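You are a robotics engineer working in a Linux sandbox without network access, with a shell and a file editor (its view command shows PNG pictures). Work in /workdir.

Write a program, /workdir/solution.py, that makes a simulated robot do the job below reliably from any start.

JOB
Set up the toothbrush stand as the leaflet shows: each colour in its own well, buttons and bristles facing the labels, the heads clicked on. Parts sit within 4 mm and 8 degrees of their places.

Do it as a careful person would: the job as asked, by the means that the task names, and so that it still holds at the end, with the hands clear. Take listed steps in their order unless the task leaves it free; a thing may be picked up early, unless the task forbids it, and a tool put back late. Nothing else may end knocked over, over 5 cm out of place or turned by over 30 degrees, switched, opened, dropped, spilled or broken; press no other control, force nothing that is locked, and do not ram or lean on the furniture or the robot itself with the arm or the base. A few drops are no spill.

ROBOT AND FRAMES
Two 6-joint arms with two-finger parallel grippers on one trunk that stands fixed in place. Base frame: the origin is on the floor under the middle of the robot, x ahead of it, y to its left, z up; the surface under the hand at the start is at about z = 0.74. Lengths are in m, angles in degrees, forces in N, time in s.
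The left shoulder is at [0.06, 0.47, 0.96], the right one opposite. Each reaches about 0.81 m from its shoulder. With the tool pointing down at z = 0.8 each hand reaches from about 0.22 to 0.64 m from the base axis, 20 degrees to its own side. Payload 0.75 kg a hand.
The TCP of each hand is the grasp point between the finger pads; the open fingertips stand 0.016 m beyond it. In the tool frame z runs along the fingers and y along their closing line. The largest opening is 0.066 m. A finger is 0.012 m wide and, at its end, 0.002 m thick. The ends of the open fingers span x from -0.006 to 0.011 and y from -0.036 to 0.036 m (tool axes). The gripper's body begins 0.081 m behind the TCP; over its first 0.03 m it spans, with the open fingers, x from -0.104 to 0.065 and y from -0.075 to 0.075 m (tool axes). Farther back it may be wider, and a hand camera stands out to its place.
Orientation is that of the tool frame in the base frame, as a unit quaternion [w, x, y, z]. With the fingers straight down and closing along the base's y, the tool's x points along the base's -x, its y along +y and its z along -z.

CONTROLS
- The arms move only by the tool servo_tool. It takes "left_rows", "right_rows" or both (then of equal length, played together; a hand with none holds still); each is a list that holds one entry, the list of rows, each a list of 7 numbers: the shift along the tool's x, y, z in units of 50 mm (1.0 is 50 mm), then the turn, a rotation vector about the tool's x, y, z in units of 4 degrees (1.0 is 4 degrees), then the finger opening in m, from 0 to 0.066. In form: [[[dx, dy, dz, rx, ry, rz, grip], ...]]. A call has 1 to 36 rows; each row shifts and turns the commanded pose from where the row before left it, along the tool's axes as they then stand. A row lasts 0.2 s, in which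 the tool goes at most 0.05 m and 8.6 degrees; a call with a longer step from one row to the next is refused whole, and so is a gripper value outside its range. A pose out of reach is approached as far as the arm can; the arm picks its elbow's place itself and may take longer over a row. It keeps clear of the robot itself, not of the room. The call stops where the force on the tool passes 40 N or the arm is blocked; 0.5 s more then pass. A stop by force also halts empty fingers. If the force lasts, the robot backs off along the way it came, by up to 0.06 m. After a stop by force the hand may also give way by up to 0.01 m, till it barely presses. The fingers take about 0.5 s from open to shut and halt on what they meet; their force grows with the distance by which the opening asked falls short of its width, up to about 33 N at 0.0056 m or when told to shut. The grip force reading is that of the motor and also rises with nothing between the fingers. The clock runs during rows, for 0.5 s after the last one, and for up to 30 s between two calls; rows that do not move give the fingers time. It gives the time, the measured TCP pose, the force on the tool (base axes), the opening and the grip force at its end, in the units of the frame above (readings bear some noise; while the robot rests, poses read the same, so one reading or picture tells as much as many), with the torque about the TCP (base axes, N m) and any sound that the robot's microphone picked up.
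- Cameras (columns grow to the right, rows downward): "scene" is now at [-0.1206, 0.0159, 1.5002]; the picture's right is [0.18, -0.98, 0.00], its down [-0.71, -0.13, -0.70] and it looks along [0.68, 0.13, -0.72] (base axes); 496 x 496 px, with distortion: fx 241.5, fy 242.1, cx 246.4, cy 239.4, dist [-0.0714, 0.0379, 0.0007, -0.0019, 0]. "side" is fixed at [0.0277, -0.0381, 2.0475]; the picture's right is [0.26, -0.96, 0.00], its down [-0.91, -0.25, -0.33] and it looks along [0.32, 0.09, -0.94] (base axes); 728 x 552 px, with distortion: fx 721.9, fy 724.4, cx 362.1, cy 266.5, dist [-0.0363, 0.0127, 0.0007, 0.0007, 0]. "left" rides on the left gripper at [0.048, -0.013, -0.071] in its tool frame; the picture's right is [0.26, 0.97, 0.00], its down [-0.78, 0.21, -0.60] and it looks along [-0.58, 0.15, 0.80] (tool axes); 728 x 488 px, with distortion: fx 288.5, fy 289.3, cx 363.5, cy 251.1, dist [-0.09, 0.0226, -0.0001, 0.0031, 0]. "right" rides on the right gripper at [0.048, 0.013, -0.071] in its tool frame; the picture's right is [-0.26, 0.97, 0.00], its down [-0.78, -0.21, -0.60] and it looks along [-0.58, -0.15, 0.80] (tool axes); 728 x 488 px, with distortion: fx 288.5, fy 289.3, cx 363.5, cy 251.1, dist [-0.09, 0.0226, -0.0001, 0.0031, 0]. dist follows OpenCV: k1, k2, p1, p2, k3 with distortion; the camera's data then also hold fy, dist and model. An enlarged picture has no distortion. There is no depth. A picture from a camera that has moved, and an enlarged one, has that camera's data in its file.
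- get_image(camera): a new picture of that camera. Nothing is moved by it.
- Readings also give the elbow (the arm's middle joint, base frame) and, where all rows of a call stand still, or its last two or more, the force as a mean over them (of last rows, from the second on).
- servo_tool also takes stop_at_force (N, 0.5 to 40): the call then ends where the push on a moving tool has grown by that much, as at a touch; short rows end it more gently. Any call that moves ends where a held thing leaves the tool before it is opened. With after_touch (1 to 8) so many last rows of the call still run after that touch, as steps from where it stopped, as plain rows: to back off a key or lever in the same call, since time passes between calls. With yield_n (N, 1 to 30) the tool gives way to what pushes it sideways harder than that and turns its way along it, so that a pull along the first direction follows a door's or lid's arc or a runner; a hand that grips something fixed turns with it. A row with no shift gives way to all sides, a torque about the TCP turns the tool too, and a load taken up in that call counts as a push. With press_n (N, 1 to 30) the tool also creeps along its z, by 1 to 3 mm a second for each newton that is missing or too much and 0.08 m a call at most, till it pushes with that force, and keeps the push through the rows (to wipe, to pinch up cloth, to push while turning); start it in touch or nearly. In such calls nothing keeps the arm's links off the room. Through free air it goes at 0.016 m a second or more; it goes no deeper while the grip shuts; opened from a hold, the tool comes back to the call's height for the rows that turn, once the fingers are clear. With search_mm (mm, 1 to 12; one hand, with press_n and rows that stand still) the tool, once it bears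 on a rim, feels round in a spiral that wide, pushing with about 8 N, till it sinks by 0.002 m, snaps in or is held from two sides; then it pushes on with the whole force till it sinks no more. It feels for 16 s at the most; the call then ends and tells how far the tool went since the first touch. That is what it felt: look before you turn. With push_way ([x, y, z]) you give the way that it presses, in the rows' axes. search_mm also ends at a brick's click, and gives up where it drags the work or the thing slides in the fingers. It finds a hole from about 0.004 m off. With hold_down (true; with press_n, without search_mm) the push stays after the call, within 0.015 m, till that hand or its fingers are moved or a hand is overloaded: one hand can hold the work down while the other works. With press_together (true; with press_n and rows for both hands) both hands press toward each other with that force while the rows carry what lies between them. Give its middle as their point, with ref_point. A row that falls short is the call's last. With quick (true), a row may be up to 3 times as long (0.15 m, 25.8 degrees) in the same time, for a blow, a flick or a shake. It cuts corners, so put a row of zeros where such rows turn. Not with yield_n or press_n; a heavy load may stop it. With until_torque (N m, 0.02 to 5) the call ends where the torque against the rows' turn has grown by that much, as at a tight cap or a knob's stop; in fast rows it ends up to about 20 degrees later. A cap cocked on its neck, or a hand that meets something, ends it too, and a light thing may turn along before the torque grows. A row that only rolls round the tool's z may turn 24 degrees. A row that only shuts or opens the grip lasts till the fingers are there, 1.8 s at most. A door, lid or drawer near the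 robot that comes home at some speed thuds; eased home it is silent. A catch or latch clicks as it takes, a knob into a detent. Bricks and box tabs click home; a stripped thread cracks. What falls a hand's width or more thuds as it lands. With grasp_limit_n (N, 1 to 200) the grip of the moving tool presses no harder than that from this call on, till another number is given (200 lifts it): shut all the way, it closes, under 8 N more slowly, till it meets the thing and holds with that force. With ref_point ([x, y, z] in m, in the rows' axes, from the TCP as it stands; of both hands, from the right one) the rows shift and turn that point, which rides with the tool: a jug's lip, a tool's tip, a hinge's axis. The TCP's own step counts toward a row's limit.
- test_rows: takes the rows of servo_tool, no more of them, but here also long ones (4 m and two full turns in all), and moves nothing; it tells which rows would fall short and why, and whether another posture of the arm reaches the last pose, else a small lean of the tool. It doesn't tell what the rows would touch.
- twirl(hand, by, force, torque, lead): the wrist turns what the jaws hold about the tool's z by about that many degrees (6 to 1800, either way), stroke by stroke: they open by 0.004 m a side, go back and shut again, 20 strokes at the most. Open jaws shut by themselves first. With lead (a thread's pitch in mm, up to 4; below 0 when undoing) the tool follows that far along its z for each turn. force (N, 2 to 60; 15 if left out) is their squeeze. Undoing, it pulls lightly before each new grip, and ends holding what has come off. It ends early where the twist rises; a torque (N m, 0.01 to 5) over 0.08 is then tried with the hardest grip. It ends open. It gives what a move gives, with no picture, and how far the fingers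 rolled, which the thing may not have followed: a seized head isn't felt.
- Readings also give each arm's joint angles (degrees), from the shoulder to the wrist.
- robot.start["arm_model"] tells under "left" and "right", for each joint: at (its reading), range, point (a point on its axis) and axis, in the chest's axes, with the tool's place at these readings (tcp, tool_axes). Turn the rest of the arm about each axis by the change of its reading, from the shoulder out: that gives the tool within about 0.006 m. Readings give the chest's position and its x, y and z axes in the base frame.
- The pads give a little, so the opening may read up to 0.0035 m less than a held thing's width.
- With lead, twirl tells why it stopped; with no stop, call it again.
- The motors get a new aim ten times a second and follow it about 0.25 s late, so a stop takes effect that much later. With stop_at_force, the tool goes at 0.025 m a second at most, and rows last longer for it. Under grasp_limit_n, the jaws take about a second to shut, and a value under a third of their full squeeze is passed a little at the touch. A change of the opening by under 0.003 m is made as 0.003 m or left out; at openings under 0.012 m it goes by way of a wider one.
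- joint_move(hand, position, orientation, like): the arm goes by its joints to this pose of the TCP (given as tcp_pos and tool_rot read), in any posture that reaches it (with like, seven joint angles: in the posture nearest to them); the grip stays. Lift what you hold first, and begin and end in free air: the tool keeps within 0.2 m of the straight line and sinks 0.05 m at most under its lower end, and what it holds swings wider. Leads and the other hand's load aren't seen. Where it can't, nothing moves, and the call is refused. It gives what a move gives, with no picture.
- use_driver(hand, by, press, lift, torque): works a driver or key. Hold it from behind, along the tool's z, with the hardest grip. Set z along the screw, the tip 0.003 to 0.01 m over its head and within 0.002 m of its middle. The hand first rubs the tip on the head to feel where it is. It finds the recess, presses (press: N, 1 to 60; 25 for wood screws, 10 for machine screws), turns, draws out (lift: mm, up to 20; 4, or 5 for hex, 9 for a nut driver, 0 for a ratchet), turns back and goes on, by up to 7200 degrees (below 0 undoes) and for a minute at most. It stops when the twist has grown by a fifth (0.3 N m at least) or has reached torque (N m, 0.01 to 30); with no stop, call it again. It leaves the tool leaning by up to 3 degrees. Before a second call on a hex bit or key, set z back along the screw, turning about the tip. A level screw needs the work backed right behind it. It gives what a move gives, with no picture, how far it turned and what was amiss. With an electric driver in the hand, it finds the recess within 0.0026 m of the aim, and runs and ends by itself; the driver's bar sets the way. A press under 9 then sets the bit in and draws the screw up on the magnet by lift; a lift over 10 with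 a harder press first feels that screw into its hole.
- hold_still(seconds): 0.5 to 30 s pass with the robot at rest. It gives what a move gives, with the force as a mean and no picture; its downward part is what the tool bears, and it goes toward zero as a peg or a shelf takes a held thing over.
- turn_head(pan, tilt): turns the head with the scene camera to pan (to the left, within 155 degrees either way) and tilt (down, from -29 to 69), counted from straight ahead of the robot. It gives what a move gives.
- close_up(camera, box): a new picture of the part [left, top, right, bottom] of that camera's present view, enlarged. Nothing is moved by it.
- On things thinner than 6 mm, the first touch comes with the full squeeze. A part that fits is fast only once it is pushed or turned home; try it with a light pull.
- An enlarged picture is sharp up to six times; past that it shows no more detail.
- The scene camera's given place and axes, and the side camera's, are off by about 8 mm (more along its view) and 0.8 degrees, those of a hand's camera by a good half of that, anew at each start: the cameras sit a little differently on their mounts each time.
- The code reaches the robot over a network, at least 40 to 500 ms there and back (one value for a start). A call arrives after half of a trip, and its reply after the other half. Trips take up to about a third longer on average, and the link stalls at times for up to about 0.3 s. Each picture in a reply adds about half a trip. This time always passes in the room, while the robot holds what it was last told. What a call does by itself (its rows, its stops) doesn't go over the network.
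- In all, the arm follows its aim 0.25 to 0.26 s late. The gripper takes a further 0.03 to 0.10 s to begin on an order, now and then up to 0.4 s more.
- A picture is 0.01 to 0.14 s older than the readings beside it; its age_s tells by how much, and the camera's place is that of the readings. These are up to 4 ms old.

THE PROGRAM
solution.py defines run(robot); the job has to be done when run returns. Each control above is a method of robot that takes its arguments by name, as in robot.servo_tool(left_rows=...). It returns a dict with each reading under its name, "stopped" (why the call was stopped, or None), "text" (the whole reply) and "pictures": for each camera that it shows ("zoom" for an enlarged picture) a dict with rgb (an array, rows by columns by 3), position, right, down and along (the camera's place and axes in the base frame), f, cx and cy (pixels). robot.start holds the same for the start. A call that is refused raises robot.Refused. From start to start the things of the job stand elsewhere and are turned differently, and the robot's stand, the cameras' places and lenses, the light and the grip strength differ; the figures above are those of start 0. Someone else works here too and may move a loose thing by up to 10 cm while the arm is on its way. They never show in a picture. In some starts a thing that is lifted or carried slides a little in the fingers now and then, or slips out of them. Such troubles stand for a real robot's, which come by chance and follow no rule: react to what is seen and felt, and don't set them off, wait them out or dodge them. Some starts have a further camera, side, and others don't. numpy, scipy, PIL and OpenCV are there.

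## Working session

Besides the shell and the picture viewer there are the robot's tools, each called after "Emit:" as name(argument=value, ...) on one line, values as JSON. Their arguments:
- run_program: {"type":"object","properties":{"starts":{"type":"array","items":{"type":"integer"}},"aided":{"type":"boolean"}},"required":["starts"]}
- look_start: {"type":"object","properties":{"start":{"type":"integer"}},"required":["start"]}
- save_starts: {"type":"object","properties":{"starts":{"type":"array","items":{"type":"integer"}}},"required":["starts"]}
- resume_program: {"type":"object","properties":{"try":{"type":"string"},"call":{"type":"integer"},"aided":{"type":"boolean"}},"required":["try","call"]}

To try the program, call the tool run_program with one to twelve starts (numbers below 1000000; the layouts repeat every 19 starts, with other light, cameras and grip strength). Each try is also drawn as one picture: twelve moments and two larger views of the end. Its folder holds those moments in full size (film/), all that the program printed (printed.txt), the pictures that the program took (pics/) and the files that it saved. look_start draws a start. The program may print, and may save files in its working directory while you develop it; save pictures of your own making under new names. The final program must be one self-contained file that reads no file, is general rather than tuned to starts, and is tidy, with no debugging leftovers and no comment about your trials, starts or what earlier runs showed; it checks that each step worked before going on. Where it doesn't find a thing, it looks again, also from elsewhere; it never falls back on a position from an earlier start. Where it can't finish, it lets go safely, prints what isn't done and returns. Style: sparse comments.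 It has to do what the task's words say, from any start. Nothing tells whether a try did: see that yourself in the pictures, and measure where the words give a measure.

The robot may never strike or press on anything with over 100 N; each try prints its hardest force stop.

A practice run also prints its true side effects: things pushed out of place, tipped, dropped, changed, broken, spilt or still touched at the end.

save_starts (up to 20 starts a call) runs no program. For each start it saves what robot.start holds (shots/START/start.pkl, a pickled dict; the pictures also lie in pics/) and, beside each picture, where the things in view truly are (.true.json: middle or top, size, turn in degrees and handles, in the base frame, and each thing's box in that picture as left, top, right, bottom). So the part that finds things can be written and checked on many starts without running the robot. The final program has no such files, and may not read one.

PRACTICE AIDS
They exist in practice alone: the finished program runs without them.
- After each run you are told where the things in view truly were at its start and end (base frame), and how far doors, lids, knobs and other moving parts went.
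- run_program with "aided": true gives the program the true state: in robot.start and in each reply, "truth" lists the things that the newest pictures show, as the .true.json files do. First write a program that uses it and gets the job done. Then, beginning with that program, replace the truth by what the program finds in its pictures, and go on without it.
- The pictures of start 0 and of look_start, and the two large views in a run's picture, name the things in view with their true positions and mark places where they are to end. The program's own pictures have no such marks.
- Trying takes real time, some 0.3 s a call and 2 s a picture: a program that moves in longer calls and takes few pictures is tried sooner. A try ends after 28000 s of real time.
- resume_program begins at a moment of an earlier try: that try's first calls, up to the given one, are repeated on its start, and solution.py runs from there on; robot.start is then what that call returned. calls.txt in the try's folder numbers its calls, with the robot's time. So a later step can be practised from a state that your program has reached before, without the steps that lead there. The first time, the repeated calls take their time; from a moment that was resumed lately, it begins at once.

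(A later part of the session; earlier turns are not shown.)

```bash
cd /workdir && cat src/a_geometry.py src/b_shapes.py
```

```text
"""Sets up the toothbrush stand in the leaflet's order: timer, handles, rings, heads, hoods.

One Kalman filter holds the arms' joint offsets, the cameras' mounts and the pose of every thing.
It is fed by fitting the things' outlines to the edges in the pictures. Grips and paths are planned
against that model, and each step is checked by sight before the next one begins.
"""
import itertools

import cv2
import numpy as np
from scipy.ndimage import maximum_filter
from scipy.sparse.csgraph import dijkstra
from scipy.spatial.transform import Rotation

MM = 0.001
TABLE = 0.74
X, Y, Z = np.eye(3)


class Setback(Exception):
    """A step did not work out."""


class Lost(Setback):
    """A thing is not where it was thought to be."""

    def __init__(self, thing):
        super().__init__(f"the {thing.name} is not where it was")
        self.thing = thing


# ---------------------------------------------------------------- geometry

def norm(v):
    return np.linalg.norm(v, axis=-1)


def unit(v):
    v = np.asarray(v, float)
    return v / np.maximum(norm(v), 1e-12)[..., None]


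def wrap(degrees):
    return (degrees + 180) % 360 - 180


def turn(axis, degrees):
    angle = np.radians(degrees)
    i, j = (axis + 1) % 3, (axis + 2) % 3
    T = np.zeros(np.shape(angle) + (4, 4))
    T[..., axis, axis] = T[..., 3, 3] = 1
    T[..., i, i] = T[..., j, j] = np.cos(angle)
    T[..., j, i], T[..., i, j] = np.sin(angle), -np.sin(angle)
    return T


def shift(x=0.0, y=0.0, z=0.0):
    offset = np.stack(np.broadcast_arrays(x, y, z), -1)
    T = np.broadcast_to(np.eye(4), offset.shape[:-1] + (4, 4)).copy()
    T[..., :3, 3] = offset
    return T


def frame(rotation, position):
    T = shift(*position)
    T[:3, :3] = rotation
    return T


def inv(T):
    out = T.copy()
    out[..., :3, :3] = np.swapaxes(T[..., :3, :3], -1, -2)
    out[..., :3, 3] = -(out[..., :3, :3] @ T[..., :3, 3:])[..., 0]
    return out


def apply(T, points):
    points = np.asarray(points, float)
    offset = T[..., :3, 3] if points.ndim == 1 else T[..., None, :3, 3]
    return points @ np.swapaxes(T[..., :3, :3], -1, -2) + offset


def exp(step):
    return frame(Rotation.from_rotvec(step[3:]).as_matrix(), step[:3])


def log(T):
    return np.r_[T[:3, 3], Rotation.from_matrix(T[:3, :3]).as_rotvec()]


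def adjoint(T):
    R = T[:3, :3]
    return np.block([[R, np.cross(T[:3, 3], R.T).T], [np.zeros((3, 3)), R]])


def heading(v):
    return np.degrees(np.arctan2(v[..., 1], v[..., 0]))


def yaw(T):
    return heading(T[..., :3, 0])


def lean(T):
    return np.degrees(np.arccos(np.clip(T[..., 2, 2], -1, 1)))


def spread(mm, degrees):
    """Covariance of a pose from the standard deviations of its shifts and turns."""
    return np.diag(np.r_[np.ones(3) * mm * MM, np.radians(np.ones(3) * degrees)] ** 2)


# ---------------------------------------------------------------- the arm's build

UPPER_ARM = np.array([0.06, 0.0, 0.3])
FOREARM = 0.3
HAND = 0.1997
JOINT_AXES = (2, 1, 1, 2, 1, 2)
JOINT_LOW = np.array([-110, -70, 24, -160, 11, -168])
JOINT_HIGH = np.array([110, 66, 160, 160, 120, 168])
WIDEST = 0.066


def forward(q):
    """Frames of the six joints and of the tool, from the shoulder."""
    steps = (None, None, shift(*UPPER_ARM), shift(z=FOREARM), None, None)
    T, frames = np.eye(4), []
    for i, (axis, step) in enumerate(zip(JOINT_AXES, steps)):
        T = (T if step is None else T @ step) @ turn(axis, q[..., i])
        frames.append(T)
    return frames + [T @ shift(z=HAND)]


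def inverse(T):
    """Joint angles for a tool pose; the elbow comes out straight where it is out of reach."""
    wrist = T[..., :3, 3] - HAND * T[..., :3, 2]
    upper, crook = norm(UPPER_ARM), np.arctan2(UPPER_ARM[0], UPPER_ARM[2])
    bend = np.arccos(np.clip((norm(wrist) ** 2 - upper ** 2 - FOREARM ** 2) / (2 * upper * FOREARM), -1, 1))
    rise = np.arctan2(norm(wrist[..., :2]), wrist[..., 2])
    rise = rise - np.arctan2(FOREARM * np.sin(bend), upper + FOREARM * np.cos(bend))
    waist, shoulder, elbow = heading(wrist), np.degrees(rise - crook), np.degrees(bend + crook)
    M = inv(turn(2, waist) @ turn(1, shoulder + elbow)) @ T
    twist = np.degrees(np.arctan2(M[..., 2, 1], -M[..., 2, 0]))
    return np.stack([waist, shoulder, elbow, heading(M[..., :3, 2]), lean(M), twist], -1)


def twists(frames):
    """Each joint's motion per radian, as columns (velocity at the origin, turn)."""
    axes = np.array([T[:3, axis] for T, axis in zip(frames, JOINT_AXES)])
    return np.c_[np.cross([T[:3, 3] for T in frames[:6]], axes), axes].T


def finger_balls():
    """Balls (x, y, z, radius in mm) that fill the finger on the +y side of a shut gripper."""
    balls = []
    for back in (1, 4, 8, 13, 19, 26, 35, 46, 59):
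        radius = 0.9 + 0.17 * back
        low, high = -3 - 0.4 * back + radius, 9 + (0.2 if back < 50 else 0.3) * back - radius
        balls += [(x, 0.107 * back + radius, 16 - back, radius) for x in np.linspace(low, high, 3 + (back < 20))]
    return balls + [(x, 24, z, 18) for x in (-10, 8) for z in (-62, -80)]


FINGER = np.array(finger_balls()) * MM
PALM = np.array([(x, y, -94, 14) for x in (-20, 0, 20) for y in range(-63, 64, 21)]
                + [(-10, 0, -120, 36), (0, 0, -160, 38), (0, 0, -200, 38),
                   (-55, 0, -125, 24), (-88, 0, -112, 33)]) * MM
LENS_BALLS = np.array([(53, -14, -80, 17), (32, -8, -86, 9)]) * MM
FOREARM_BALLS = np.array([(0, 0, z, 36) for z in range(0, 280, 45)]) * MM
UPPER_ARM_BALLS = np.array([(0, 0, z, 48) for z in range(0, 301, 60)]) * MM


# ---------------------------------------------------------------- shapes
# Sizes are in mm, with the origin in the middle of a thing's foot and its front towards -y.
# An outline has a row for each edge point: place, tangent, outward direction, paint, gain.

def tint(*rgb):
    return unit(np.array(rgb) - np.mean(rgb))


PAINT = {"pink": tint(165, 80, 120), "blue": tint(30, 85, 160), "green": tint(35, 125, 50),
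         "orange": tint(150, 75, 20), "wood": tint(180, 140, 85), "clear": tint(95, 108, 114),
         "light": unit([1, 1, 1]), "dark": -unit([1, 1, 1]), "plain": np.zeros(3)}
COLOURS = ("pink", "blue", "green")
WELLS = (-78, -26, 26, 78)
WELL_Y, WELL_FLOOR, STAND_TOP = 4, 6, 26
LABEL_HALF, LABEL_FRONT, LABEL_BACK, LABEL_Z = 19.88, -33.45, -20.55, 26.5
PEGS, BLOCK_TOP = (-45, 0, 45), 10
SHOULDER, SHAFT_TIP, HEAD_SEAT = 150, 182, 159
HEAD_TRAVEL = 14 * MM
LEAFLET_SLOPE = turn(0, -28)


def edge_rows(points, tangent, outward, paint, gain=1.0):
    rows = np.empty((len(points), 13))
    for k, column in enumerate((points, tangent, outward, PAINT[paint])):
        rows[:, 3 * k:3 * k + 3] = column
    rows[:, 12] = gain
    return rows


def line(a, b, outward, paint, step=5.0, gain=1.0):
    a, b = np.array(a, float), np.array(b, float)
    count = max(1, round(norm(b - a) / step))
    return edge_rows(a + (b - a) * (np.arange(count)[:, None] + 0.5) / count, b - a, outward, paint, gain)


def rectangle(x0, x1, y0, y1, z, paint, step=5.0):
    return np.vstack([line((x0, y, z), (x1, y, z), way * Y, paint, step) for y, way in ((y0, -1), (y1, 1))]
                     + [line((x, y0, z), (x, y1, z), way * X, paint, step) for x, way in ((x0, -1), (x1, 1))])


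def moved(T, rows):
    rows = rows.copy()
    rows[:, :9] = (rows[:, :9].reshape(-1, 3) @ T[:3, :3].T).reshape(-1, 9)
    rows[:, :3] += T[:3, 3]
    return rows


def spokes(angles):
    return np.c_[np.cos(angles), np.sin(angles), np.zeros(len(angles))]


def lathe(eye, profile, step=3.0, gain=1.0):
    """Silhouette and paint borders of a body turned about z; profile: (radius, z, paint up to the next)."""
    corners = np.array([p[:2] for p in profile], float)
    along = unit(np.diff(corners, axis=0))
    normals = along[:, ::-1] * [1, -1]
    distance, towards = max(norm(eye[:2]), 1e-6), np.arctan2(eye[1], eye[0])
    angles = np.radians(np.arange(7.5, 360, 15))
    out = spokes(towards + angles)
    facing = (normals[:, :1] * (distance * np.cos(angles) - corners[:-1, :1])
              + normals[:, 1:] * (eye[2] - corners[:-1, 1:]))
    rows = [np.empty((0, 13))]
    for i, (r, z, paint) in enumerate(profile[:-1]):
        if paint is None:
            continue
        (r2, z2), (nr, nz) = corners[i + 1], normals[i]
        cosine = (r - nz * (eye[2] - z) / nr) / distance if nr > 1e-6 else 2
        if abs(cosine) < 1 and abs(z2 - z) > 2:
            for side in spokes(towards + np.arccos(cosine) * np.array([-1, 1])):
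                rows.append(line(side * r + Z * z, side * r2 + Z * z2, side * nr + Z * nz, paint, step, gain))
        before = profile[i - 1][2] if i else None
        if before is None:
            continue
        points, tangent = out * r + Z * z, np.cross(Z, out)
        if along[i - 1] @ normals[i] > 0.1:
            rim = (facing[i - 1] * facing[i] < 0) & (np.arange(len(out)) % (1 + (r < 7)) == 0)
            blend = normals[i - 1] * abs(facing[i])[:, None] + normals[i] * abs(facing[i - 1])[:, None]
            rows.append(edge_rows(points, tangent, out * blend[:, :1] + Z * blend[:, 1:], paint, gain)[rim])
        elif before != paint:
            seen = np.minimum(facing[i - 1], facing[i]) > 0.25 * distance
            way, colour = (1, before) if paint == "plain" else (-1, paint)
            rows.append(edge_rows(points, tangent, way * Z, colour, gain)[seen])
    return np.vstack(rows)


def slab(eye, half_x, half_y, bottom, top, corner, fillet, paint, step):
    """Silhouette of a flat box with rounded edges, along its straight stretches."""
    rows = []
    for out, half, length in ((X, half_x, half_y), (-X, half_x, half_y), (Y, half_y, half_x), (-Y, half_y, half_x)):
        along = np.cross(Z, out)
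        near = eye @ out > half
        centre = out * (half - fillet) + Z * (bottom + fillet if near else top - fillet)
        normal = unit(np.cross(along, eye - centre))
        normal *= np.sign(normal @ (out + (-Z if near else Z)))
        middle, reach = centre + normal * fillet, along * (length - corner)
        rows.append(line(middle - reach, middle + reach, normal, paint, step))
    return np.vstack(rows)


def stand_outline(eye, _):
    rows = [slab(eye, 112, 40, 2.9, STAND_TOP, 13, 0.5, "light", 8)]
    for x in WELLS:
        rows.append(rectangle(x - LABEL_HALF, x + LABEL_HALF, LABEL_FRONT, LABEL_BACK, LABEL_Z, "dark", 5.5))
        out = spokes(np.arctan2(eye[1] - WELL_Y, eye[0] - x) + np.radians(np.linspace(-65, 65, 9)))
        radius = 13.35 if x == WELLS[3] else 15.1
        rows.append(edge_rows(out * radius + [x, WELL_Y, STAND_TOP], np.cross(Z, out), out, "dark"))
    return np.vstack(rows)


def block_outline(eye, _):
    return slab(eye, 70, 22, 0, BLOCK_TOP, 4, 1, "wood", 5)


def leaflet_outline(eye, _):
    board = rectangle(-210, 210, 0, 297, 0, "light", 20)
    return moved(shift(y=-96) @ LEAFLET_SLOPE @ turn(0, 90), board)


def handle_outline(eye, handle):
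    colour = handle.colour
    rows = [lathe(eye, [(0, 0, "plain"), (13, 0, "plain"), (14, 1, "plain"), (14.05, 29.1, colour), (13.3, 71, colour),
                        (14.05, 119.1, "plain"), (14, 149.2, "plain"), (13.4, 149.8, "plain"), (6, 149.8, "plain"),
                        (6, 156, None), (2.5, 158, "plain"), (2.5, 178.5, "plain"), (1.25, 182, "plain"),
                        (0, 182, None)], 3.5)]
    for side in (-1, 1):
        if handle.faced and unit((eye - [4.7 * side, -14, 0])[:2]) @ unit([0.35 * side, -1]) > 0.45:
            rows += [line((4.73 * side, -13.55, 94), (4.73 * side, -13.55, 111), -side * X, colour, 2.5),
                     line((0.65 * side, -14.8, 99), (0.65 * side, -14.8, 105), side * X, "dark", 2),
                     line((2.57 * side, -14.1, 125), (2.57 * side, -14.1, 137), side * X, "dark", 4)]
    return np.vstack(rows)


def timer_outline(eye, _):
    return lathe(eye, [(0, 0, "orange"), (12.05, 0, "orange"), (12.05, 22, "orange"), (11.8, 22, "plain"),
                       (11.8, 72, "orange"), (12.05, 72, "orange"), (12.05, 81.2, "orange"), (11.3, 82, "orange"),
                       (0, 82, None)], 2.5)


def ring_outline(eye, ring):
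    colour = ring.colour
    return lathe(eye, [(6.45, 0, colour), (11.47, 0.1, colour), (11.47, 8.3, colour), (10.9, 8.85, colour),
                       (7.75, 8.85, "plain"), (6.45, 7.55, "plain"), (6.45, 0, None)], 2.0)


def head_outline(eye, _):
    stem = lathe(eye, [(0, 0, "plain"), (7.05, 0, "plain"), (7.05, 22.9, "plain"), (4, 34.3, "plain"),
                       (3.2, 57, None)], 2.0)
    T = shift(z=65.2) @ turn(0, 90)
    disc = lathe(apply(inv(T), eye), [(0, -3.1, "plain"), (5.25, -3.1, "plain"), (6.5, -1.85, "plain"),
                                      (6.5, 2.5, "plain"), (5.2, 2.5, "blue"), (5.2, 9, "blue"), (0, 9, None)], 2.0)
    return np.vstack([stem, moved(T, disc)])


def hood_outline(eye, _):
    return lathe(eye, [(0, 0, "plain"), (14.12, 0, "plain"), (14.08, 87.2, "plain"), (11.55, 90.2, "plain"),
                       (0, 90.2, None)], 3.0, gain=3.0)


def finger_outline(opening):
    rows = []
    for side in (-1, 1):
        tip, heel = np.array([8.06, side * opening / 2, 15.35]), np.array([-1.6, side * (opening / 2 - 0.2), 14.9])
        outer = tip + side * 1.76 * Y
        rows += [line(tip, heel, Z, "dark", 1.2),
                 line(heel, heel + 30 * np.array([-0.374, side * 0.107, -1]), -X - side * Y, "dark", 1.2),
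                 line(outer, outer + 25 * np.array([0.197, side * 0.448, -1]), Z + side * Y, "dark", 1.2)]
    return np.vstack(rows)


def prism(half_x, half_y, corner, low, high, T=np.eye(4)):
    """An upright solid with a rounded rectangle for its section."""
    T = T @ shift(z=(low + high) / 2)
    T[:3, 3] *= MM
    return T, np.array([half_x - corner, half_y - corner, (high - low) / 2, corner]) * MM


def rod(radius, low, high):
    return prism(radius, radius, radius, low, high)


OUTLINES = {"stand": stand_outline, "block": block_outline, "leaflet": leaflet_outline, "handle": handle_outline,
            "timer": timer_outline, "ring": ring_outline, "head": head_outline, "hood": hood_outline}
SOLIDS = {
    "stand": [prism(112, 40, 12, 0, STAND_TOP)],
    "block": [prism(70, 22, 1, 0, BLOCK_TOP)] + [prism(2.5, 2.5, 2.5, 10, 20, shift(x=x)) for x in PEGS],
    "leaflet": [prism(210, 20, 1, 0, 297, shift(y=-96) @ LEAFLET_SLOPE @ shift(y=20))],
    "handle": [rod(13.7, 0, SHOULDER), rod(6, SHOULDER, 158), rod(2.5, 158, SHAFT_TIP)],
    "timer": [rod(12, 0, 82)],
    "ring": [rod(11.5, 0, 9)],
    "head": [rod(7, 0, 23), rod(3.5, 23, 59), prism(5.6, 5.6, 5.6, -3, 9, shift(z=65.2) @ turn(0, 90))],
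    "hood": [rod(14, 0, 90)],
}
HEIGHT = {"stand": 26, "block": 10, "leaflet": 265, "handle": 182, "timer": 82, "ring": 9, "head": 72, "hood": 90}
RADIUS = {"handle": 14, "timer": 12, "ring": 11.5, "head": 7, "hood": 14}
```

```bash
cd /workdir && cat src/c_belief.py src/d_vision.py
```

```text
# ---------------------------------------------------------------- the filter

class Belief:
    """Kalman filter over the small errors of many six-fold unknowns."""

    SIZE = 6 * 32

    def __init__(self):
        self.P = np.zeros((self.SIZE, self.SIZE))
        self.members = []

    def enrol(self, member):
        self.members.append(member)
        return slice(6 * len(self.members) - 6, 6 * len(self.members))

    def fade(self, slot, keep, noise):
        self.P[slot] *= keep
        self.P[:, slot] *= keep
        self.P[slot, slot] += noise

    def relate(self, viewer, node):
        """The node's pose as the viewer has it, and how that hangs on the unknowns."""
        (A, JA), (B, JB) = viewer.locate(), node.locate()
        return inv(A) @ B, adjoint(inv(B)) @ (JB - JA)

    def correct(self, H, weight, pull):
        PH = self.P @ H.T
        gain = PH @ np.linalg.inv(np.eye(6) + weight @ H @ PH)
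        step = gain @ pull
        self.P -= gain @ weight @ PH.T
        self.P = (self.P + self.P.T) / 2
        for member in self.members:
            member.nudge(step[member.slot])


class Offsets:
    """How far six joints truly stand from their readings, in degrees."""

    def __init__(self, belief, degrees):
        self.belief, self.slot = belief, belief.enrol(self)
        self.value, self.cov = np.zeros(6), np.diag(np.radians(degrees) ** 2)
        self.fade(0)

    def fade(self, keep):
        self.value *= keep
        self.belief.fade(self.slot, keep, (1 - keep ** 2) * self.cov)

    def nudge(self, step):
        self.value += np.degrees(step)


class Node:
    """A frame with an uncertain pose on its parent (or in the room)."""

    def __init__(self, belief, parent=None, T=np.eye(4), cov=0):
        self.belief, self.slot = belief, belief.enrol(self)
        self.put(parent, T, cov)

    def put(self, parent, T, cov):
        self.parent, self.T = parent, T
        self.belief.fade(self.slot, 0, cov)

    def loosen(self, cov):
        self.belief.fade(self.slot, 1, cov)

    def nudge(self, step):
        self.T = self.T @ exp(step)

    @property
    def pose(self):
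        return self.T if self.parent is None else self.parent.pose @ self.T

    def locate(self):
        T, J = (np.eye(4), np.zeros((6, Belief.SIZE))) if self.parent is None else self.parent.locate()
        T = T @ self.T
        J[:, self.slot] += adjoint(T)
        return T, J


LIFT = 25 * MM


class Thing(Node):
    def __init__(self, belief, kind, colour=None):
        super().__init__(belief)
        self.kind, self.colour = kind, colour
        self.name = f"{colour} {kind}" if colour else kind
        self.height = HEIGHT[kind] * MM
        self.found, self.faced, self.slack, self.lift = False, kind != "handle", 0, LIFT

    @property
    def known(self):
        return self.found and (self.parent.known if isinstance(self.parent, Thing) else True)

    def rest(self, parent, T, cov, slack, lift=LIFT):
        """Notes where it now is, how far it might stray from there, and how high it has to go to come free."""
        self.put(parent, T, cov)
        self.found, self.slack, self.lift = True, slack, lift

    def outline(self, eye):
        rows = OUTLINES[self.kind](eye / MM, self)
        rows[:, :3] *= MM
        return rows

    def solids(self, pose=None):
        pose = self.pose if pose is None else pose
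        return [(pose @ T, size) for T, size in SOLIDS[self.kind]]

    def corners(self):
        signs = np.array(list(itertools.product((-1, 1), repeat=3)))
        return np.vstack([apply(T, signs * (size[:3] + [size[3], size[3], 0])) for T, size in self.solids()])

    def balls(self):
        """Balls along a part's axis, in its own frame."""
        radius = RADIUS[self.kind] * MM
        if self.kind == "ring":
            return np.c_[spokes(np.arange(8) * np.pi / 4) * 6.5 * MM + Z * 4.5 * MM, np.full(8, 4.5 * MM)]
        z = np.linspace(0.7 * radius, self.height - 0.7 * radius, round(self.height / radius))
        return np.c_[0 * z, 0 * z, z, np.full(len(z), radius)]


def distance(points, solids, reach):
    """Signed distance of each point from the nearest solid, as far as `reach`."""
    flat = points.reshape(-1, 3)
    x, y, z = np.ascontiguousarray(flat.T, np.float32)
    nearest = np.full(len(flat), reach)
    for T, size in solids:
        half = abs(T[:3, :3]) @ (size[:3] + [size[3], size[3], 0]) + reach
        low, high = (T[:3, 3] - half).astype(np.float32), (T[:3, 3] + half).astype(np.float32)
        close = np.flatnonzero((z < high[2]) & (x > low[0]) & (x < high[0]) & (y > low[1]) & (y < high[1]))
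        if len(close):
            p = abs((flat[close] - T[:3, 3]) @ T[:3, :3]) - size[:3]
            across = np.hypot(np.maximum(p[:, 0], 0), np.maximum(p[:, 1], 0)) - size[3]
            across += np.minimum(np.maximum(p[:, 0], p[:, 1]), 0)
            outside = np.hypot(np.maximum(across, 0), np.maximum(p[:, 2], 0))
            nearest[close] = np.minimum(nearest[close], outside + np.minimum(np.maximum(across, p[:, 2]), 0))
    return nearest.reshape(points.shape[:-1])


def clearance(balls, solids):
    """The least gap between each set of balls and the solids."""
    return (distance(balls[..., :3], solids, 0.08) - balls[..., 3]).min(-1)


def in_sight(eye, points, solids, balls):
    """Which points the eye sees past the solids and balls."""
    length = norm(eye - points)
    rays = (eye - points) / length[:, None]
    steps = np.r_[1.5, 3, 5, 8, 12, np.arange(17, 320, 8)] * MM
    samples = points[:, None] + rays[:, None] * np.minimum(steps, length[:, None])[..., None]
    seen = distance(samples, solids, MM).min(1) > -0.7 * MM
    offset = balls[:, :3] - points[:, None]
    reach = np.clip((offset * rays[:, None]).sum(-1), 0, length[:, None])
    return seen & (norm(offset - reach[..., None] * rays[:, None]) > balls[:, 3] + MM).all(1)


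# ---------------------------------------------------------------- vision

EDGE_CONTRAST = 12.0
RANDOM = np.random.default_rng(0)


def told_pose(data):
    u, _, v = np.linalg.svd(np.c_[data["right"], data["down"], data["along"]])
    return frame(u @ v, data["position"])


class Camera(Node):
    def __init__(self, belief, name, data, parent, T, cov):
        super().__init__(belief, parent, T, cov)
        self.name = name
        self.lens = np.array([[data["f"], 0, data["cx"]], [0, data["f"], data["cy"]], [0, 0, 1]])
        self.size = np.array(data["rgb"].shape[1::-1], float)
        rgb = data["rgb"].reshape(-1, 3).astype(float)
        rgb = rgb[(rgb.min(1) > 45) & (rgb.max(1) < 240)]
        self.balance = 1 / np.median(rgb / rgb.mean(1, keepdims=True), axis=0)

    def box(self, points, pad=0.012):
        """The part of the view that holds these points of the room."""
        p = apply(inv(self.pose), points)
        p[:, 2] = np.maximum(p[:, 2], 0.03)
        xy = p[:, :2] / p[:, 2:]
        xy /= (1 + 0.12 * np.minimum(norm(xy), 1.5) ** 2)[:, None] ** 0.6
        uv, margin = xy * self.lens[0, 0] + self.lens[:2, 2], pad * self.lens[0, 0] / p[:, 2:]
        low, high = np.clip((uv - margin).min(0), 0, self.size), np.clip((uv + margin).max(0), 0, self.size)
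        half = self.size / 2 * np.clip(((high - low) / self.size).max(), 1 / 6, 0.99)
        middle = np.clip((low + high) / 2, half + 1, self.size - half - 1)
        return [int(round(v)) for v in (*(middle - half), *(middle + half))]


class Picture:
    """An enlarged picture, which has no distortion."""

    def __init__(self, camera, data):
        self.camera, self.f, self.centre = camera, data["f"], np.array([data["cx"], data["cy"]])
        self.image = cv2.GaussianBlur((data["rgb"] * camera.balance).astype(np.float32), (0, 0), 0.8)
        self.size = np.array(self.image.shape[1::-1])
        self.levels = {}

    def pixels(self, points):
        return points[..., :2] / np.maximum(points[..., 2:], 0.01) * self.f + self.centre

    def holds(self, uv):
        return ((uv > 3) & (uv < self.size - 4)).all(-1)

    def at(self, image, points):
        at = np.clip(self.pixels(points).round().astype(int), 0, self.size - 1)
        return image[at[..., 1], at[..., 0]]

    def colours(self, uv):
        grid = uv.reshape(len(uv), -1, 2).astype(np.float32)
        found = cv2.remap(self.image, grid, None, cv2.INTER_LINEAR, borderMode=cv2.BORDER_REPLICATE)
        return found.reshape(uv.shape[:-1] + (3,))

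    def normals(self, T, rows):
        """Pixels of an outline at pose T before the camera, its outward normals, and the pixels' derivatives."""
        p = apply(T, rows[:, :3])
        lens = np.zeros((len(p), 2, 3))
        lens[:, 0, 0] = lens[:, 1, 1] = 1
        lens[:, :, 2] = -p[:, :2] / p[:, 2:]
        lens = (lens * self.f / p[:, 2:, None]) @ T[:3, :3]
        normal = unit((lens @ rows[:, 3:6, None])[..., 0])[:, ::-1] * [1, -1]
        normal *= np.sign(((lens @ rows[:, 6:9, None])[..., 0] * normal).sum(1))[:, None]
        return self.pixels(p), normal, np.concatenate([lens, np.cross(rows[:, None, :3], lens)], -1)

    def evidence(self, uv, normal, rows, blur):
        """How well, from 0 to 1, the picture shows each edge at these pixels, when blurred by so many pixels."""
        level = int(np.clip(round(np.log2(max(blur, 1))), 0, 4))
        if level not in self.levels:
            image = self.image
            for _ in range(level):
                image = cv2.pyrDown(image)
            image = cv2.GaussianBlur(image, (0, 0), 0.7)
            self.levels[level] = np.stack([cv2.Sobel(image, -1, 1 - k, k, scale=0.3) for k in (0, 1)], 2)
        slopes = self.levels[level]
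        at = np.clip(np.round(uv / 2 ** level).astype(int), 0, np.array(slopes.shape[1::-1]) - 1)
        slope = slopes[at[..., 1], at[..., 0]]
        n = normal.astype(np.float32)[..., None]
        across = slope[..., 0, :] * n[:, 0] + slope[..., 1, :] * n[:, 1]
        along = slope[..., 0, :] * n[:, 1] - slope[..., 1, :] * n[:, 0]
        strength = np.maximum(response(across, rows) - np.maximum(response(along, rows), response(-along, rows)), 0)
        return strength / (strength + 0.6) * self.holds(uv)


def response(slope, rows):
    """Strength of an outward colour slope as the edge of each row's paint."""
    paint = rows[:, 9:12].astype(np.float32)
    painted = np.maximum(-np.einsum("...ij,ij->...i", slope, paint), 0)
    plain = np.sqrt(np.einsum("...j,...j->...", slope, slope))
    return np.where(paint.any(1), painted, plain) * (rows[:, 12] / EDGE_CONTRAST).astype(np.float32)


class Fit:
    """Fits an outline to a picture, from the pose T before the camera and its covariance."""

    def __init__(self, picture, outline, T, cov):
        self.picture, self.outline, self.expected, self.T = picture, outline, T, T
        self.cov = cov + spread(0.02, 0.005)
        self.prior = np.linalg.inv(self.cov)
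        self.quality = self.count = self.surprise = 0
        self.rows = outline(T)
        if len(self.rows) >= 10:
            self.search()
            self.rows = outline(self.T)
        if len(self.rows) >= 10:
            self.refine()
            self.refine()

    def search(self):
        cov = self.cov
        for _ in range(7):
            rows = self.rows[::1 + len(self.rows) // 130]
            uv, normal, J = self.picture.normals(self.T, rows)
            across = (normal[:, None] @ J)[:, 0]
            scatter = np.sqrt(np.percentile(((across @ cov) * across).sum(1), 70))
            if scatter < 0.8:
                break
            steps = RANDOM.standard_normal((1200, 6)) @ np.linalg.cholesky(cov).T
            steps[0] = 0
            total = steps + log(inv(self.expected) @ self.T)
            shown = self.picture.evidence(uv + np.moveaxis(J @ steps.T, 2, 0), normal, rows, scatter / 3)
            score = 60 * shown.mean(1) - 0.5 * ((total @ self.prior) * total).sum(1)
            best = steps[np.argsort(-score)[:25]]
            self.T = self.T @ exp(best[np.argmin(norm((best[:5] - np.median(best[:5], 0)) @ across.T))])
            cov = 0.8 * np.cov(best.T) + 0.08 * cov

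    def refine(self):
        rows, reach = self.rows, 6
        uv, normal, J = self.picture.normals(self.T, rows)
        J = (normal[:, None] @ J)[:, 0]
        tangent, steps = normal[:, ::-1] * [1, -1], np.arange(-reach - 1, reach + 2)
        grid = (uv[:, None, None] + normal[:, None, None] * steps[:, None, None]
                + tangent[:, None, None] * np.array([-2.4, -1.2, 0, 1.2, 2.4])[:, None])
        profile = self.picture.colours(grid).mean(2)
        strength = response(np.swapaxes(profile[:, 2:] - profile[:, :-2], 0, 1), rows).T
        left, middle, right = strength[:, :-2], strength[:, 1:-1], strength[:, 2:]
        peak = (middle >= left) & (middle > right) & (middle > 0.35)
        place = steps[2:-2] + 0.5 * (left - right) / np.minimum(left - 2 * middle + right, -1e-6)
        merit = peak * middle / (middle + 1)
        start, step, each = log(inv(self.expected) @ self.T), np.zeros(6), np.arange(len(rows))
        for width in (2.5, 1.6, 1.0, 0.7, 0.7):
            likely = merit / (1 + ((place - (J @ step)[:, None]) / width) ** 2) ** 2
            chosen = likely.argmax(1)
            found, trust = place[each, chosen], likely[each, chosen] / 0.5 ** 2
            weight = J.T @ (J * trust[:, None])
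            step = np.linalg.solve(weight + self.prior, J.T @ (trust * found) - self.prior @ start)
        self.miss = np.where(peak[each, chosen], found - J @ step, np.inf)
        self.count = int((abs(self.miss) < 1.2).sum())
        self.quality = self.count / len(rows)
        self.weight, self.pull = weight, J.T @ (trust * found) + weight @ start
        self.T = self.T @ exp(step)
        self.surprise = (start + step) @ self.prior @ (start + step)

    def merit(self):
        return self.quality - self.surprise / 300

    def tell(self, belief, H):
        """Passes the fit on to the filter, allowing for errors that all its edges share."""
        middle = self.rows[:, :3].mean(0)
        ray = apply(inv(self.T), np.zeros(3)) - middle
        size = np.sqrt(((self.rows[:, :3] - middle) ** 2).sum(1).mean())
        blur = np.hypot(0.08 * MM, 0.25 * norm(ray) / self.picture.f)
        shared = spread(blur / MM, np.degrees(1.5 * blur / size))
        shared[:3, :3] += np.outer(ray, ray) * (blur / size) ** 2
        A = adjoint(shift(*middle))
        damp = np.linalg.inv(np.eye(6) + self.weight @ A @ shared @ A.T)
        belief.correct(H, damp @ self.weight, damp @ self.pull)
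```

```bash
cd /workdir && cat src/e_arm.py src/f_cell.py
```

```text
# ---------------------------------------------------------------- the arms

# The command has to lead a joint by its sag plus its friction; both grow with the torque that it bears.
SAG = np.array([0, -0.21, -0.105, -0.75, -0.35, 0])
FRICTION = np.array([0.12, 0.52, 0.28, 0.13, 0.19, 0.13])
LOAD_FRICTION = np.array([0, 0.09, 0, 0, 0, 0])
STIFFNESS = np.array([43, 265, 227, 78, 37, 10.4])
MASSES = ((1, 0.2, 0.8), (2, 0.18, 0.73), (4, 0.1, 0.7))


class Arm:
    def __init__(self, cell, side):
        self.cell, self.side, self.sign = cell, side, 1 if side == "left" else -1
        belief, start = cell.belief, cell.robot.start
        self.mount = shift(0.06, self.sign * 0.47, 0.96)
        self.base = Node(belief, None, self.mount, spread(1.0, 0.05))
        self.offsets = Offsets(belief, [2.2, 0.5, 0.5, 2.2, 2.2, 2.2])
        self.drift = Offsets(belief, [0.08] * 6)
        self.tool = Node(belief, self, cov=spread(0.4, 0.2))

        along = unit([-0.5768, self.sign * 0.1533, 0.8023])
        down = unit(np.cross(along, [self.sign * 0.2564, 0.9666, 0]))
        self.lens = frame(np.c_[np.cross(down, along), down, along], [0.048, -self.sign * 0.0127, -0.071])
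        data = start["pictures"][side]
        self.camera = Camera(belief, side, data, self.tool, self.lens, spread(np.array([3, 3, 5]), 0.4))
        self.lens_bias = (told_pose(data) @ inv(self.lens))[:3, 3] - start[side + "_tcp_pos"]

        self.q = self.part = None
        self.read(start)
        self.aim, self.opening = self.q, WIDEST
        self.way, self.learnt = np.zeros(6, int), np.zeros((3, 6))
        self.home = inverse(inv(self.mount) @ shift(0.40, self.sign * 0.55, 1.12) @ slant(self.sign * 14, 45))

    def read(self, reply):
        w, *xyz = reply[self.side + "_tool_rot"]
        self.width = reply[self.side + "_gripper_width"]
        self.note(frame(Rotation.from_quat([*xyz, w]).as_matrix(), reply[self.side + "_tcp_pos"]))

    def read_picture(self, data):
        self.note(shift(*-self.lens_bias) @ told_pose(data) @ inv(self.lens))

    def note(self, reading):
        q = inverse(inv(self.mount) @ reading)
        if self.q is not None:
            self.drift.fade(0.95 * np.exp(-norm(q - self.q) / 40))
        self.q = q

    def frames(self, q):
        return [self.base.T @ T for T in forward(q + self.offsets.value + self.drift.value)]

    @property
    def pose(self):
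        return self.frames(self.q)[-1]

    def locate(self):
        frames, J = self.frames(self.q), self.base.locate()[1]
        J[:, self.offsets.slot] = J[:, self.drift.slot] = twists(frames)
        return frames[-1], J

    def tool_at(self, q):
        return self.frames(q)[-1] @ self.tool.T

    def solve(self, tool):
        """The joint readings at which the tool truly has this pose."""
        return inverse(inv(self.base.T) @ tool @ inv(self.tool.T)) - self.offsets.value - self.drift.value

    def balls(self, q=None, opening=None, part=None, lens=True):
        """Balls that fill the arm at q, the fingers first, with the part that it carries."""
        frames = self.frames(self.q if q is None else q)
        tool = frames[-1] @ self.tool.T
        finger = FINGER + [0, (self.width if opening is None else opening) / 2, 0, 0]
        hand = [finger, finger * [1, -1, 1, 1], PALM] + [LENS_BALLS * [1, self.sign, 1, 1]] * lens
        groups = [(tool, np.vstack(hand)), (frames[2], FOREARM_BALLS), (frames[1], UPPER_ARM_BALLS)]
        if part is not None:
            groups.append((tool @ part.T, part.balls()))
        centres = np.concatenate([apply(T, balls[:, :3]) for T, balls in groups], -2)
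        radii = np.concatenate([balls[:, 3:] for _, balls in groups])
        return np.concatenate([centres, np.broadcast_to(radii, centres.shape[:-1] + (1,))], -1)

    def lead(self, q):
        frames = forward(q)
        J, torque = twists(frames), np.zeros(6)
        for link, reach, mass in MASSES:
            centre = apply(frames[link], Z * reach)
            torque[:link + 1] += (J.T @ np.r_[-Z, np.cross(centre, -Z)])[:link + 1] * 9.81 * mass
        return SAG * torque + self.way * (FRICTION + LOAD_FRICTION * abs(torque)) + self.learnt[self.way, range(6)]

    def steer(self, step, least=0.02):
        self.way = np.where(abs(step) > least, np.sign(step), self.way).astype(int)

    def learn(self, q):
        self.learnt[self.way, range(6)] += 0.45 * np.clip(q - self.q, -0.6, 0.6)
        self.learnt = np.clip(self.learnt, -1.2, 1.2)

    def send(self, aims, rest=1, **options):
        rows, T = [], forward(self.aim)[-1]
        for goal in forward(np.reshape(aims, (-1, 6)))[-1]:
            step, T = log(inv(T) @ goal), goal
            parts = int(max(norm(step[:3]) / 0.045, np.degrees(norm(step[3:])) / 8)) + 1
            for k in range(parts):
                ahead = Rotation.from_rotvec(-step[3:] * k / parts).apply(step[:3])
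                rows.append([*(ahead / 0.05 / parts), *(np.degrees(step[3:]) / 4 / parts)])
        rows = [[float(v) for v in (*row, self.opening)] for row in rows + [[0] * 6] * rest]
        if len(aims):
            self.aim = aims[-1]
        for first in range(0, len(rows), 36):
            reply = self.cell.call("servo_tool", **{self.side + "_rows": [rows[first:first + 36]]}, **options)
            if reply["stopped"]:
                self.aim = self.q
                return False
        return True

    def follow(self, path, pace=0.03, **options):
        """Goes through these joint readings, by at most `pace` metres a row and easing at both ends."""
        corners = np.array([self.q, *path])
        fine = np.vstack([np.linspace(a, b, int(abs(b - a).max()) + 1, endpoint=False)
                          for a, b in zip(corners, corners[1:])] + [corners[-1]])
        marks = apply(forward(fine)[-1], [[0, 0, 0], [0.2, 0, 0], [0, 0, -HAND], [0, 0, 0.1]])
        run = np.r_[0, np.cumsum(norm(np.diff(marks, axis=0)).max(1) + 1e-9)]
        stops = [min(0.001, run[-1] / 2)]
        while stops[-1] < run[-1]:
            stops.append(stops[-1] + min(pace, 0.004 + 0.45 * min(stops[-1], run[-1] - stops[-1])))
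        stops = np.array(stops) * run[-1] / stops[-1]
        qs = np.array([np.interp(stops, run, joint) for joint in fine.T]).T
        aims = []
        for before, q, after in zip([self.q, *qs], qs, [*qs[1:], qs[-1]]):
            self.steer(after - q if len(aims) == 0 else q - before)
            aims.append(q + self.lead(q))
        return self.send(aims, **options)

    def line(self, tool, pace=0.012, **options):
        """Takes the tool straight to this pose."""
        start = self.tool.pose
        step = log(inv(start) @ tool)
        count = int(norm(step[:3]) / 0.01) + 1
        path = self.solve(np.array([start @ exp(step * (k + 1) / count) for k in range(count)]))
        return self.follow(path, pace, **options)

    def jump(self, aim):
        """A short move by the joints, which also pins down the commanded pose."""
        T = self.mount @ forward(aim)[-1]
        *xyz, w = Rotation.from_matrix(T[:3, :3]).as_quat().tolist()
        like = np.insert(aim * [-self.sign, 1, 1, -self.sign, 1, -self.sign], 2, 0)
        try:
            reply = self.cell.call("joint_move", hand=self.side, position=T[:3, 3].tolist(), orientation=[w, *xyz],
                                   like=like.tolist())
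            self.aim = self.q if reply["stopped"] else aim
        except self.cell.robot.Refused:
            self.send([aim])

    def arrive(self, q):
        self.jump(q + self.lead(q))
        self.learn(q)

    def glide(self, tool):
        """A short, straight move in free air."""
        if not self.line(tool):
            raise Setback(f"the {self.side} hand met something")
        self.learn(self.solve(tool))

    def settle(self, tool, point, sideways, upwards=1.5 * MM):
        """Trims the pose in free air till `point` (in the tool's frame) is where it should be."""
        q = self.solve(tool)
        for _ in range(5):
            miss = apply(tool, point) - apply(self.tool.pose, point)
            if norm(miss[:2]) < sideways and abs(miss[2]) < upwards:
                return
            self.steer(q - self.q, np.array([0.06, 0.2, 0.2, 0.25, 0.25, 0.3]))
            self.send([q + self.lead(q)])
            self.learn(q)

    def push(self, tool, point, force, trim):
        """Winds the joints up so that, at this pose, `point` bears straight down with this force."""
        q = self.solve(tool)
        frames = self.frames(q)
        torque = twists(frames).T @ np.r_[-Z, np.cross(apply(tool, point), -Z)] * force
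        return self.send([q + self.lead(q) + np.degrees(torque / STIFFNESS) + trim], rest=2)

    def grip(self, opening, **options):
        self.opening = float(np.clip(opening, 0, WIDEST))
        self.send([], rest=3, **options)


def slant(azimuth, tilt):
    """The tool pointing down, tilted outwards along the azimuth, with its camera beneath."""
    return turn(2, azimuth) @ turn(1, 180 - np.asarray(tilt, float))


# ---------------------------------------------------------------- the cell: looking and travelling

WALL, CEILING, CRUISE = 0.80, 1.45, 0.95
TRUNK = prism(200, 700, 1, 700, 835, shift(x=-19))


def reachable(q):
    return ((q > JOINT_LOW) & (q < JOINT_HIGH)).all(-1)


def strain(q):
    """Cost of a posture: a straight elbow or wrist moves less exactly."""
    return (np.maximum(48 - q[..., 2], 0) / 11) ** 2 + (np.maximum(26 - q[..., 4], 0) / 9) ** 2 + (q[..., 3] / 90) ** 2


def headroom(balls):
    x, _, z, radius = np.moveaxis(balls, -1, 0)
    return (np.minimum(np.minimum(z - TABLE, CEILING - z), WALL - x) - radius).min(-1)


class Cell:
    def __init__(self, robot):
        self.robot, self.belief = robot, Belief()
        self.clicked = False
        self.arms = [Arm(self, "left"), Arm(self, "right")]
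        data = robot.start["pictures"]["scene"]
        self.camera = Camera(self.belief, "scene", data, None, told_pose(data), spread(np.array([7, 7, 12]), 0.7))
        self.stand, self.leaflet, self.block, self.timer = (Thing(self.belief, kind)
                                                            for kind in ("stand", "leaflet", "block", "timer"))
        self.handles, self.rings = ([Thing(self.belief, kind, c) for c in COLOURS] for kind in ("handle", "ring"))
        self.heads, self.hoods = ([Thing(self.belief, kind) for _ in COLOURS] for kind in ("head", "hood"))
        self.parts = [*self.handles, self.timer, *self.heads, *self.rings, *self.hoods]
        self.things = [self.stand, self.leaflet, self.block, *self.parts]

    def call(self, control, **arguments):
        reply = getattr(self.robot, control)(**arguments)
        for arm in self.arms:
            arm.read(reply)
        self.clicked |= "snap" in reply["text"] or "click" in reply["text"]
        return reply

    def other(self, arm):
        return self.arms[arm is self.arms[0]]

    def solids(self, but=()):
        return [TRUNK] + [s for thing in self.things if thing.known and thing not in but for s in thing.solids()]

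    def photo(self, camera, points):
        data = self.robot.close_up(camera=camera.name, box=camera.box(points))["pictures"]["zoom"]
        for arm in self.arms:
            if camera is arm.camera:
                arm.read_picture(data)
        return Picture(camera, data)

    def screens(self, camera, but=()):
        """The solids and balls that can hide something from this camera."""
        balls = np.vstack([arm.balls(lens=camera is not arm.camera) for arm in self.arms])
        return self.solids([*self.hoods, self.leaflet, *but]), balls

    def viewer(self, picture, thing):
        """Gives, for a pose of the thing before the camera, the part of its outline that can be seen."""
        pose, screens = thing.pose, self.screens(picture.camera, [thing] * (thing.kind == "ring"))

        def outline(T):
            eye = inv(T)[:3, 3]
            rows = thing.outline(eye)
            points = apply(T, rows[:, :3])
            rows = rows[(points[:, 2] > 0.03) & picture.holds(picture.pixels(points))]
            return rows[in_sight(apply(pose, eye), apply(pose, rows[:, :3]), *screens)]

        return outline

    def fit(self, picture, thing, slack=0):
        T, H = self.belief.relate(picture.camera, thing)
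        return Fit(picture, self.viewer(picture, thing), T, H @ self.belief.P @ H.T + slack), H

    def measure(self, picture, thing):
        """True where the picture shows the thing (which is then noted), False where not, None where it cannot."""
        fit, H = self.fit(picture, thing)
        if len(fit.rows) < 14:
            return None
        if fit.quality < 0.93 or fit.surprise > 20:
            loose = max((self.fit(picture, thing, thing.slack * share)[0] for share in (0.1, 1)), key=Fit.merit)
            if loose.merit() > max(fit.merit() + 0.08, 0.7) and loose.count > max(20, fit.count + 4):
                thing.loosen(loose.cov - fit.cov)
                fit = loose
        if fit.quality < 0.6 or fit.surprise > 40:
            return False
        fit.tell(self.belief, H)
        return True

    def look(self, camera, things, points=None):
        """Measures the things in a new picture, and tells how it went for the last of them."""
        picture = self.photo(camera, things[-1].corners() if points is None else points)
        return [self.measure(picture, thing) for thing in things][-1]

    def calibrate_fingers(self, arm):
        rows = finger_outline(arm.width / MM)
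        rows[:, :3] *= MM
        picture = self.photo(arm.camera, apply(arm.tool.pose, rows[:, :3]))
        T, H = self.belief.relate(arm.camera, arm.tool)
        fit = Fit(picture, lambda _: rows, T, H @ self.belief.P @ H.T)
        if fit.quality > 0.7:
            fit.tell(self.belief, H)
        return fit.quality > 0.7

    def room(self, arm, q, solids, opening=None):
        """The gap round the arm and its load at joints q."""
        balls = arm.balls(q, opening, arm.part)
        centres, radii = balls[..., :3], balls[..., 3]
        other = self.other(arm).balls(part=self.other(arm).part)
        other, some = other[other[:, 3] > 6 * MM][::2], np.s_[..., ::3, None]
        apart = norm(centres[..., ::3, None, :] - other[:, :3]) - radii[some] - other[:, 3] - 0.035
        return np.minimum(np.minimum(clearance(balls, solids), apart.min((-1, -2))), headroom(balls))

    def route(self, arm, goal):
        """Joint waypoints to the goal that keep clear of everything and keep the load upright."""
        solids, ends = self.solids([arm.part]), np.array([arm.q, goal])
        tools = arm.tool_at(ends)
        gaps = np.maximum(self.room(arm, ends, solids), -4 * MM) - 1.5 * MM
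        tipping = 180 if arm.part is None else 25 + lean(tools @ arm.part.T).max()

        def free(q):
            tool = arm.tool_at(q)
            needed = (gaps + 0.2 * norm(tool[:, None, :3, 3] - tools[:, :3, 3])).min(1)
            upright = arm.part is None or lean(tool @ arm.part.T) < tipping
            return (self.room(arm, q, solids) > np.minimum(needed, 0.02)) & upright

        def passable(a, b):
            between = np.linspace(a, b, int(abs(b - a) @ [1.4, 1.4, 1, 0.3, 0.5, 0.3] / 1.2) + 2)
            return free(between[len(between) // 7::4]).all() and free(between).all()

        lows = arm.balls(ends, part=arm.part)
        rise = np.clip(CRUISE - (lows[..., 2] - lows[..., 3]).min(1), 0, None)
        arch = arm.solve(shift(z=rise) @ tools)
        arch[:, 2] = np.maximum(arch[:, 2], 32)
        ways = [[goal]]
        if norm(tools[0, :2, 3] - tools[1, :2, 3]) > 0.06 and reachable(arch).all():
            ways.insert(0, [*arch, goal])
        for way in ways:
            if all(passable(a, b) for a, b in zip([arm.q, *way], way)):
                return way
        for count in (120, 300):
            share = np.clip(RANDOM.uniform(-0.3, 1.3, (count, 1)), 0, 1)
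            size = RANDOM.uniform(0.1, 1, (count, 1)) * count / 120
            vias = arm.tool_at(ends[0] + share * (ends[1] - ends[0]))
            vias[:, :3, 3] += size * RANDOM.normal([0, 0, 0.1], 0.05, (count, 3)) - vias[:, :3, 2] * size * 0.05
            vias = arm.solve(vias) + size * RANDOM.normal(0, 4, (count, 6))
            vias[:, 2] = np.maximum(vias[:, 2], 30)
            vias = vias[reachable(vias)]
            nodes = np.vstack([ends, vias[free(vias)]])
            cost = norm((nodes[:, None] - nodes) * [1, 1, 1, 0.4, 0.5, 0.3]) + 3
            passed = set()
            for _ in range(3 * count):
                before = dijkstra(cost, indices=1, return_predecessors=True)[1]
                chain = [0]
                while before[chain[-1]] >= 0:
                    chain.append(before[chain[-1]])
                if chain[-1] != 1:
                    break
                for a, b in zip(chain, chain[1:]):
                    if (a, b) not in passed and not passable(nodes[a], nodes[b]):
                        cost[a, b] = cost[b, a] = np.inf
                        break
                    passed.add((a, b))
                else:
                    return nodes[chain[1:]]
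        raise Setback(f"no way for the {arm.side} arm")

    def travel(self, arm, q):
        if abs(q - arm.q).max() > 1:
            if not arm.follow(self.route(arm, q)):
                raise Setback(f"the {arm.side} arm was stopped on its way")
            arm.arrive(q)

    def withdraw(self, arm):
        self.travel(arm, arm.home)

    def vantages(self, arm, points, dislike=None, but=(), near=0.2, floor=TABLE):
        """Postures from which the arm's camera sees these points, as (cost, joints), the best first."""
        middle = (points.min(0) + points.max(0)) / 2
        nearest = max(near, 2.4 * norm(points - middle).max())
        swing, tilt, away = (v.ravel() for v in np.meshgrid(np.arange(-165, 166, 15), np.arange(0, 61, 12),
                                                            nearest + np.array([0, 0.05, 0.11, 0.2, 0.3])))
        tools = slant(heading(middle - arm.mount[:3, 3]) + swing, tilt)
        aside = np.radians(22)
        tools[:, :3, 3] = middle - apply(tools @ arm.camera.T, np.array([0, -np.sin(aside), np.cos(aside)])
                                         * away[:, None, None])[:, 0]
        q = arm.solve(tools)
        eyes = (tools @ arm.camera.T)[:, :3, 3]
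        cost = away / 0.12 + 0.3 * strain(q) + abs(q - arm.q).max(1) / 150 + (swing / 110) ** 4
        if dislike is not None:
            cost += dislike(unit(eyes - middle))
        good = np.flatnonzero(reachable(q))
        good = good[(self.room(arm, q[good], self.solids([arm.part])) > 0.025) & (tools[good, 2, 3] > floor + 0.04)]
        good = good[np.argsort(cost[good])][:80]
        solids, balls = self.solids([self.leaflet, *but]), self.other(arm).balls()
        for i in good:
            cost[i] += 8 * (1 - in_sight(eyes[i], points, solids, balls).mean())
        return [(cost[i], q[i]) for i in good[np.argsort(cost[good])]]

    def peer(self, arms, points, dislike=None, **options):
        """Takes one of these arms to where its camera sees the points, and gives that camera."""
        choice = [(cost, arm, q) for arm in arms for cost, q in self.vantages(arm, points, dislike, **options)[:3]]
        for _, arm, q in sorted(choice, key=lambda option: option[0]):
            try:
                self.travel(arm, q)
                return arm.camera
            except Setback:
                continue
        return self.camera
```

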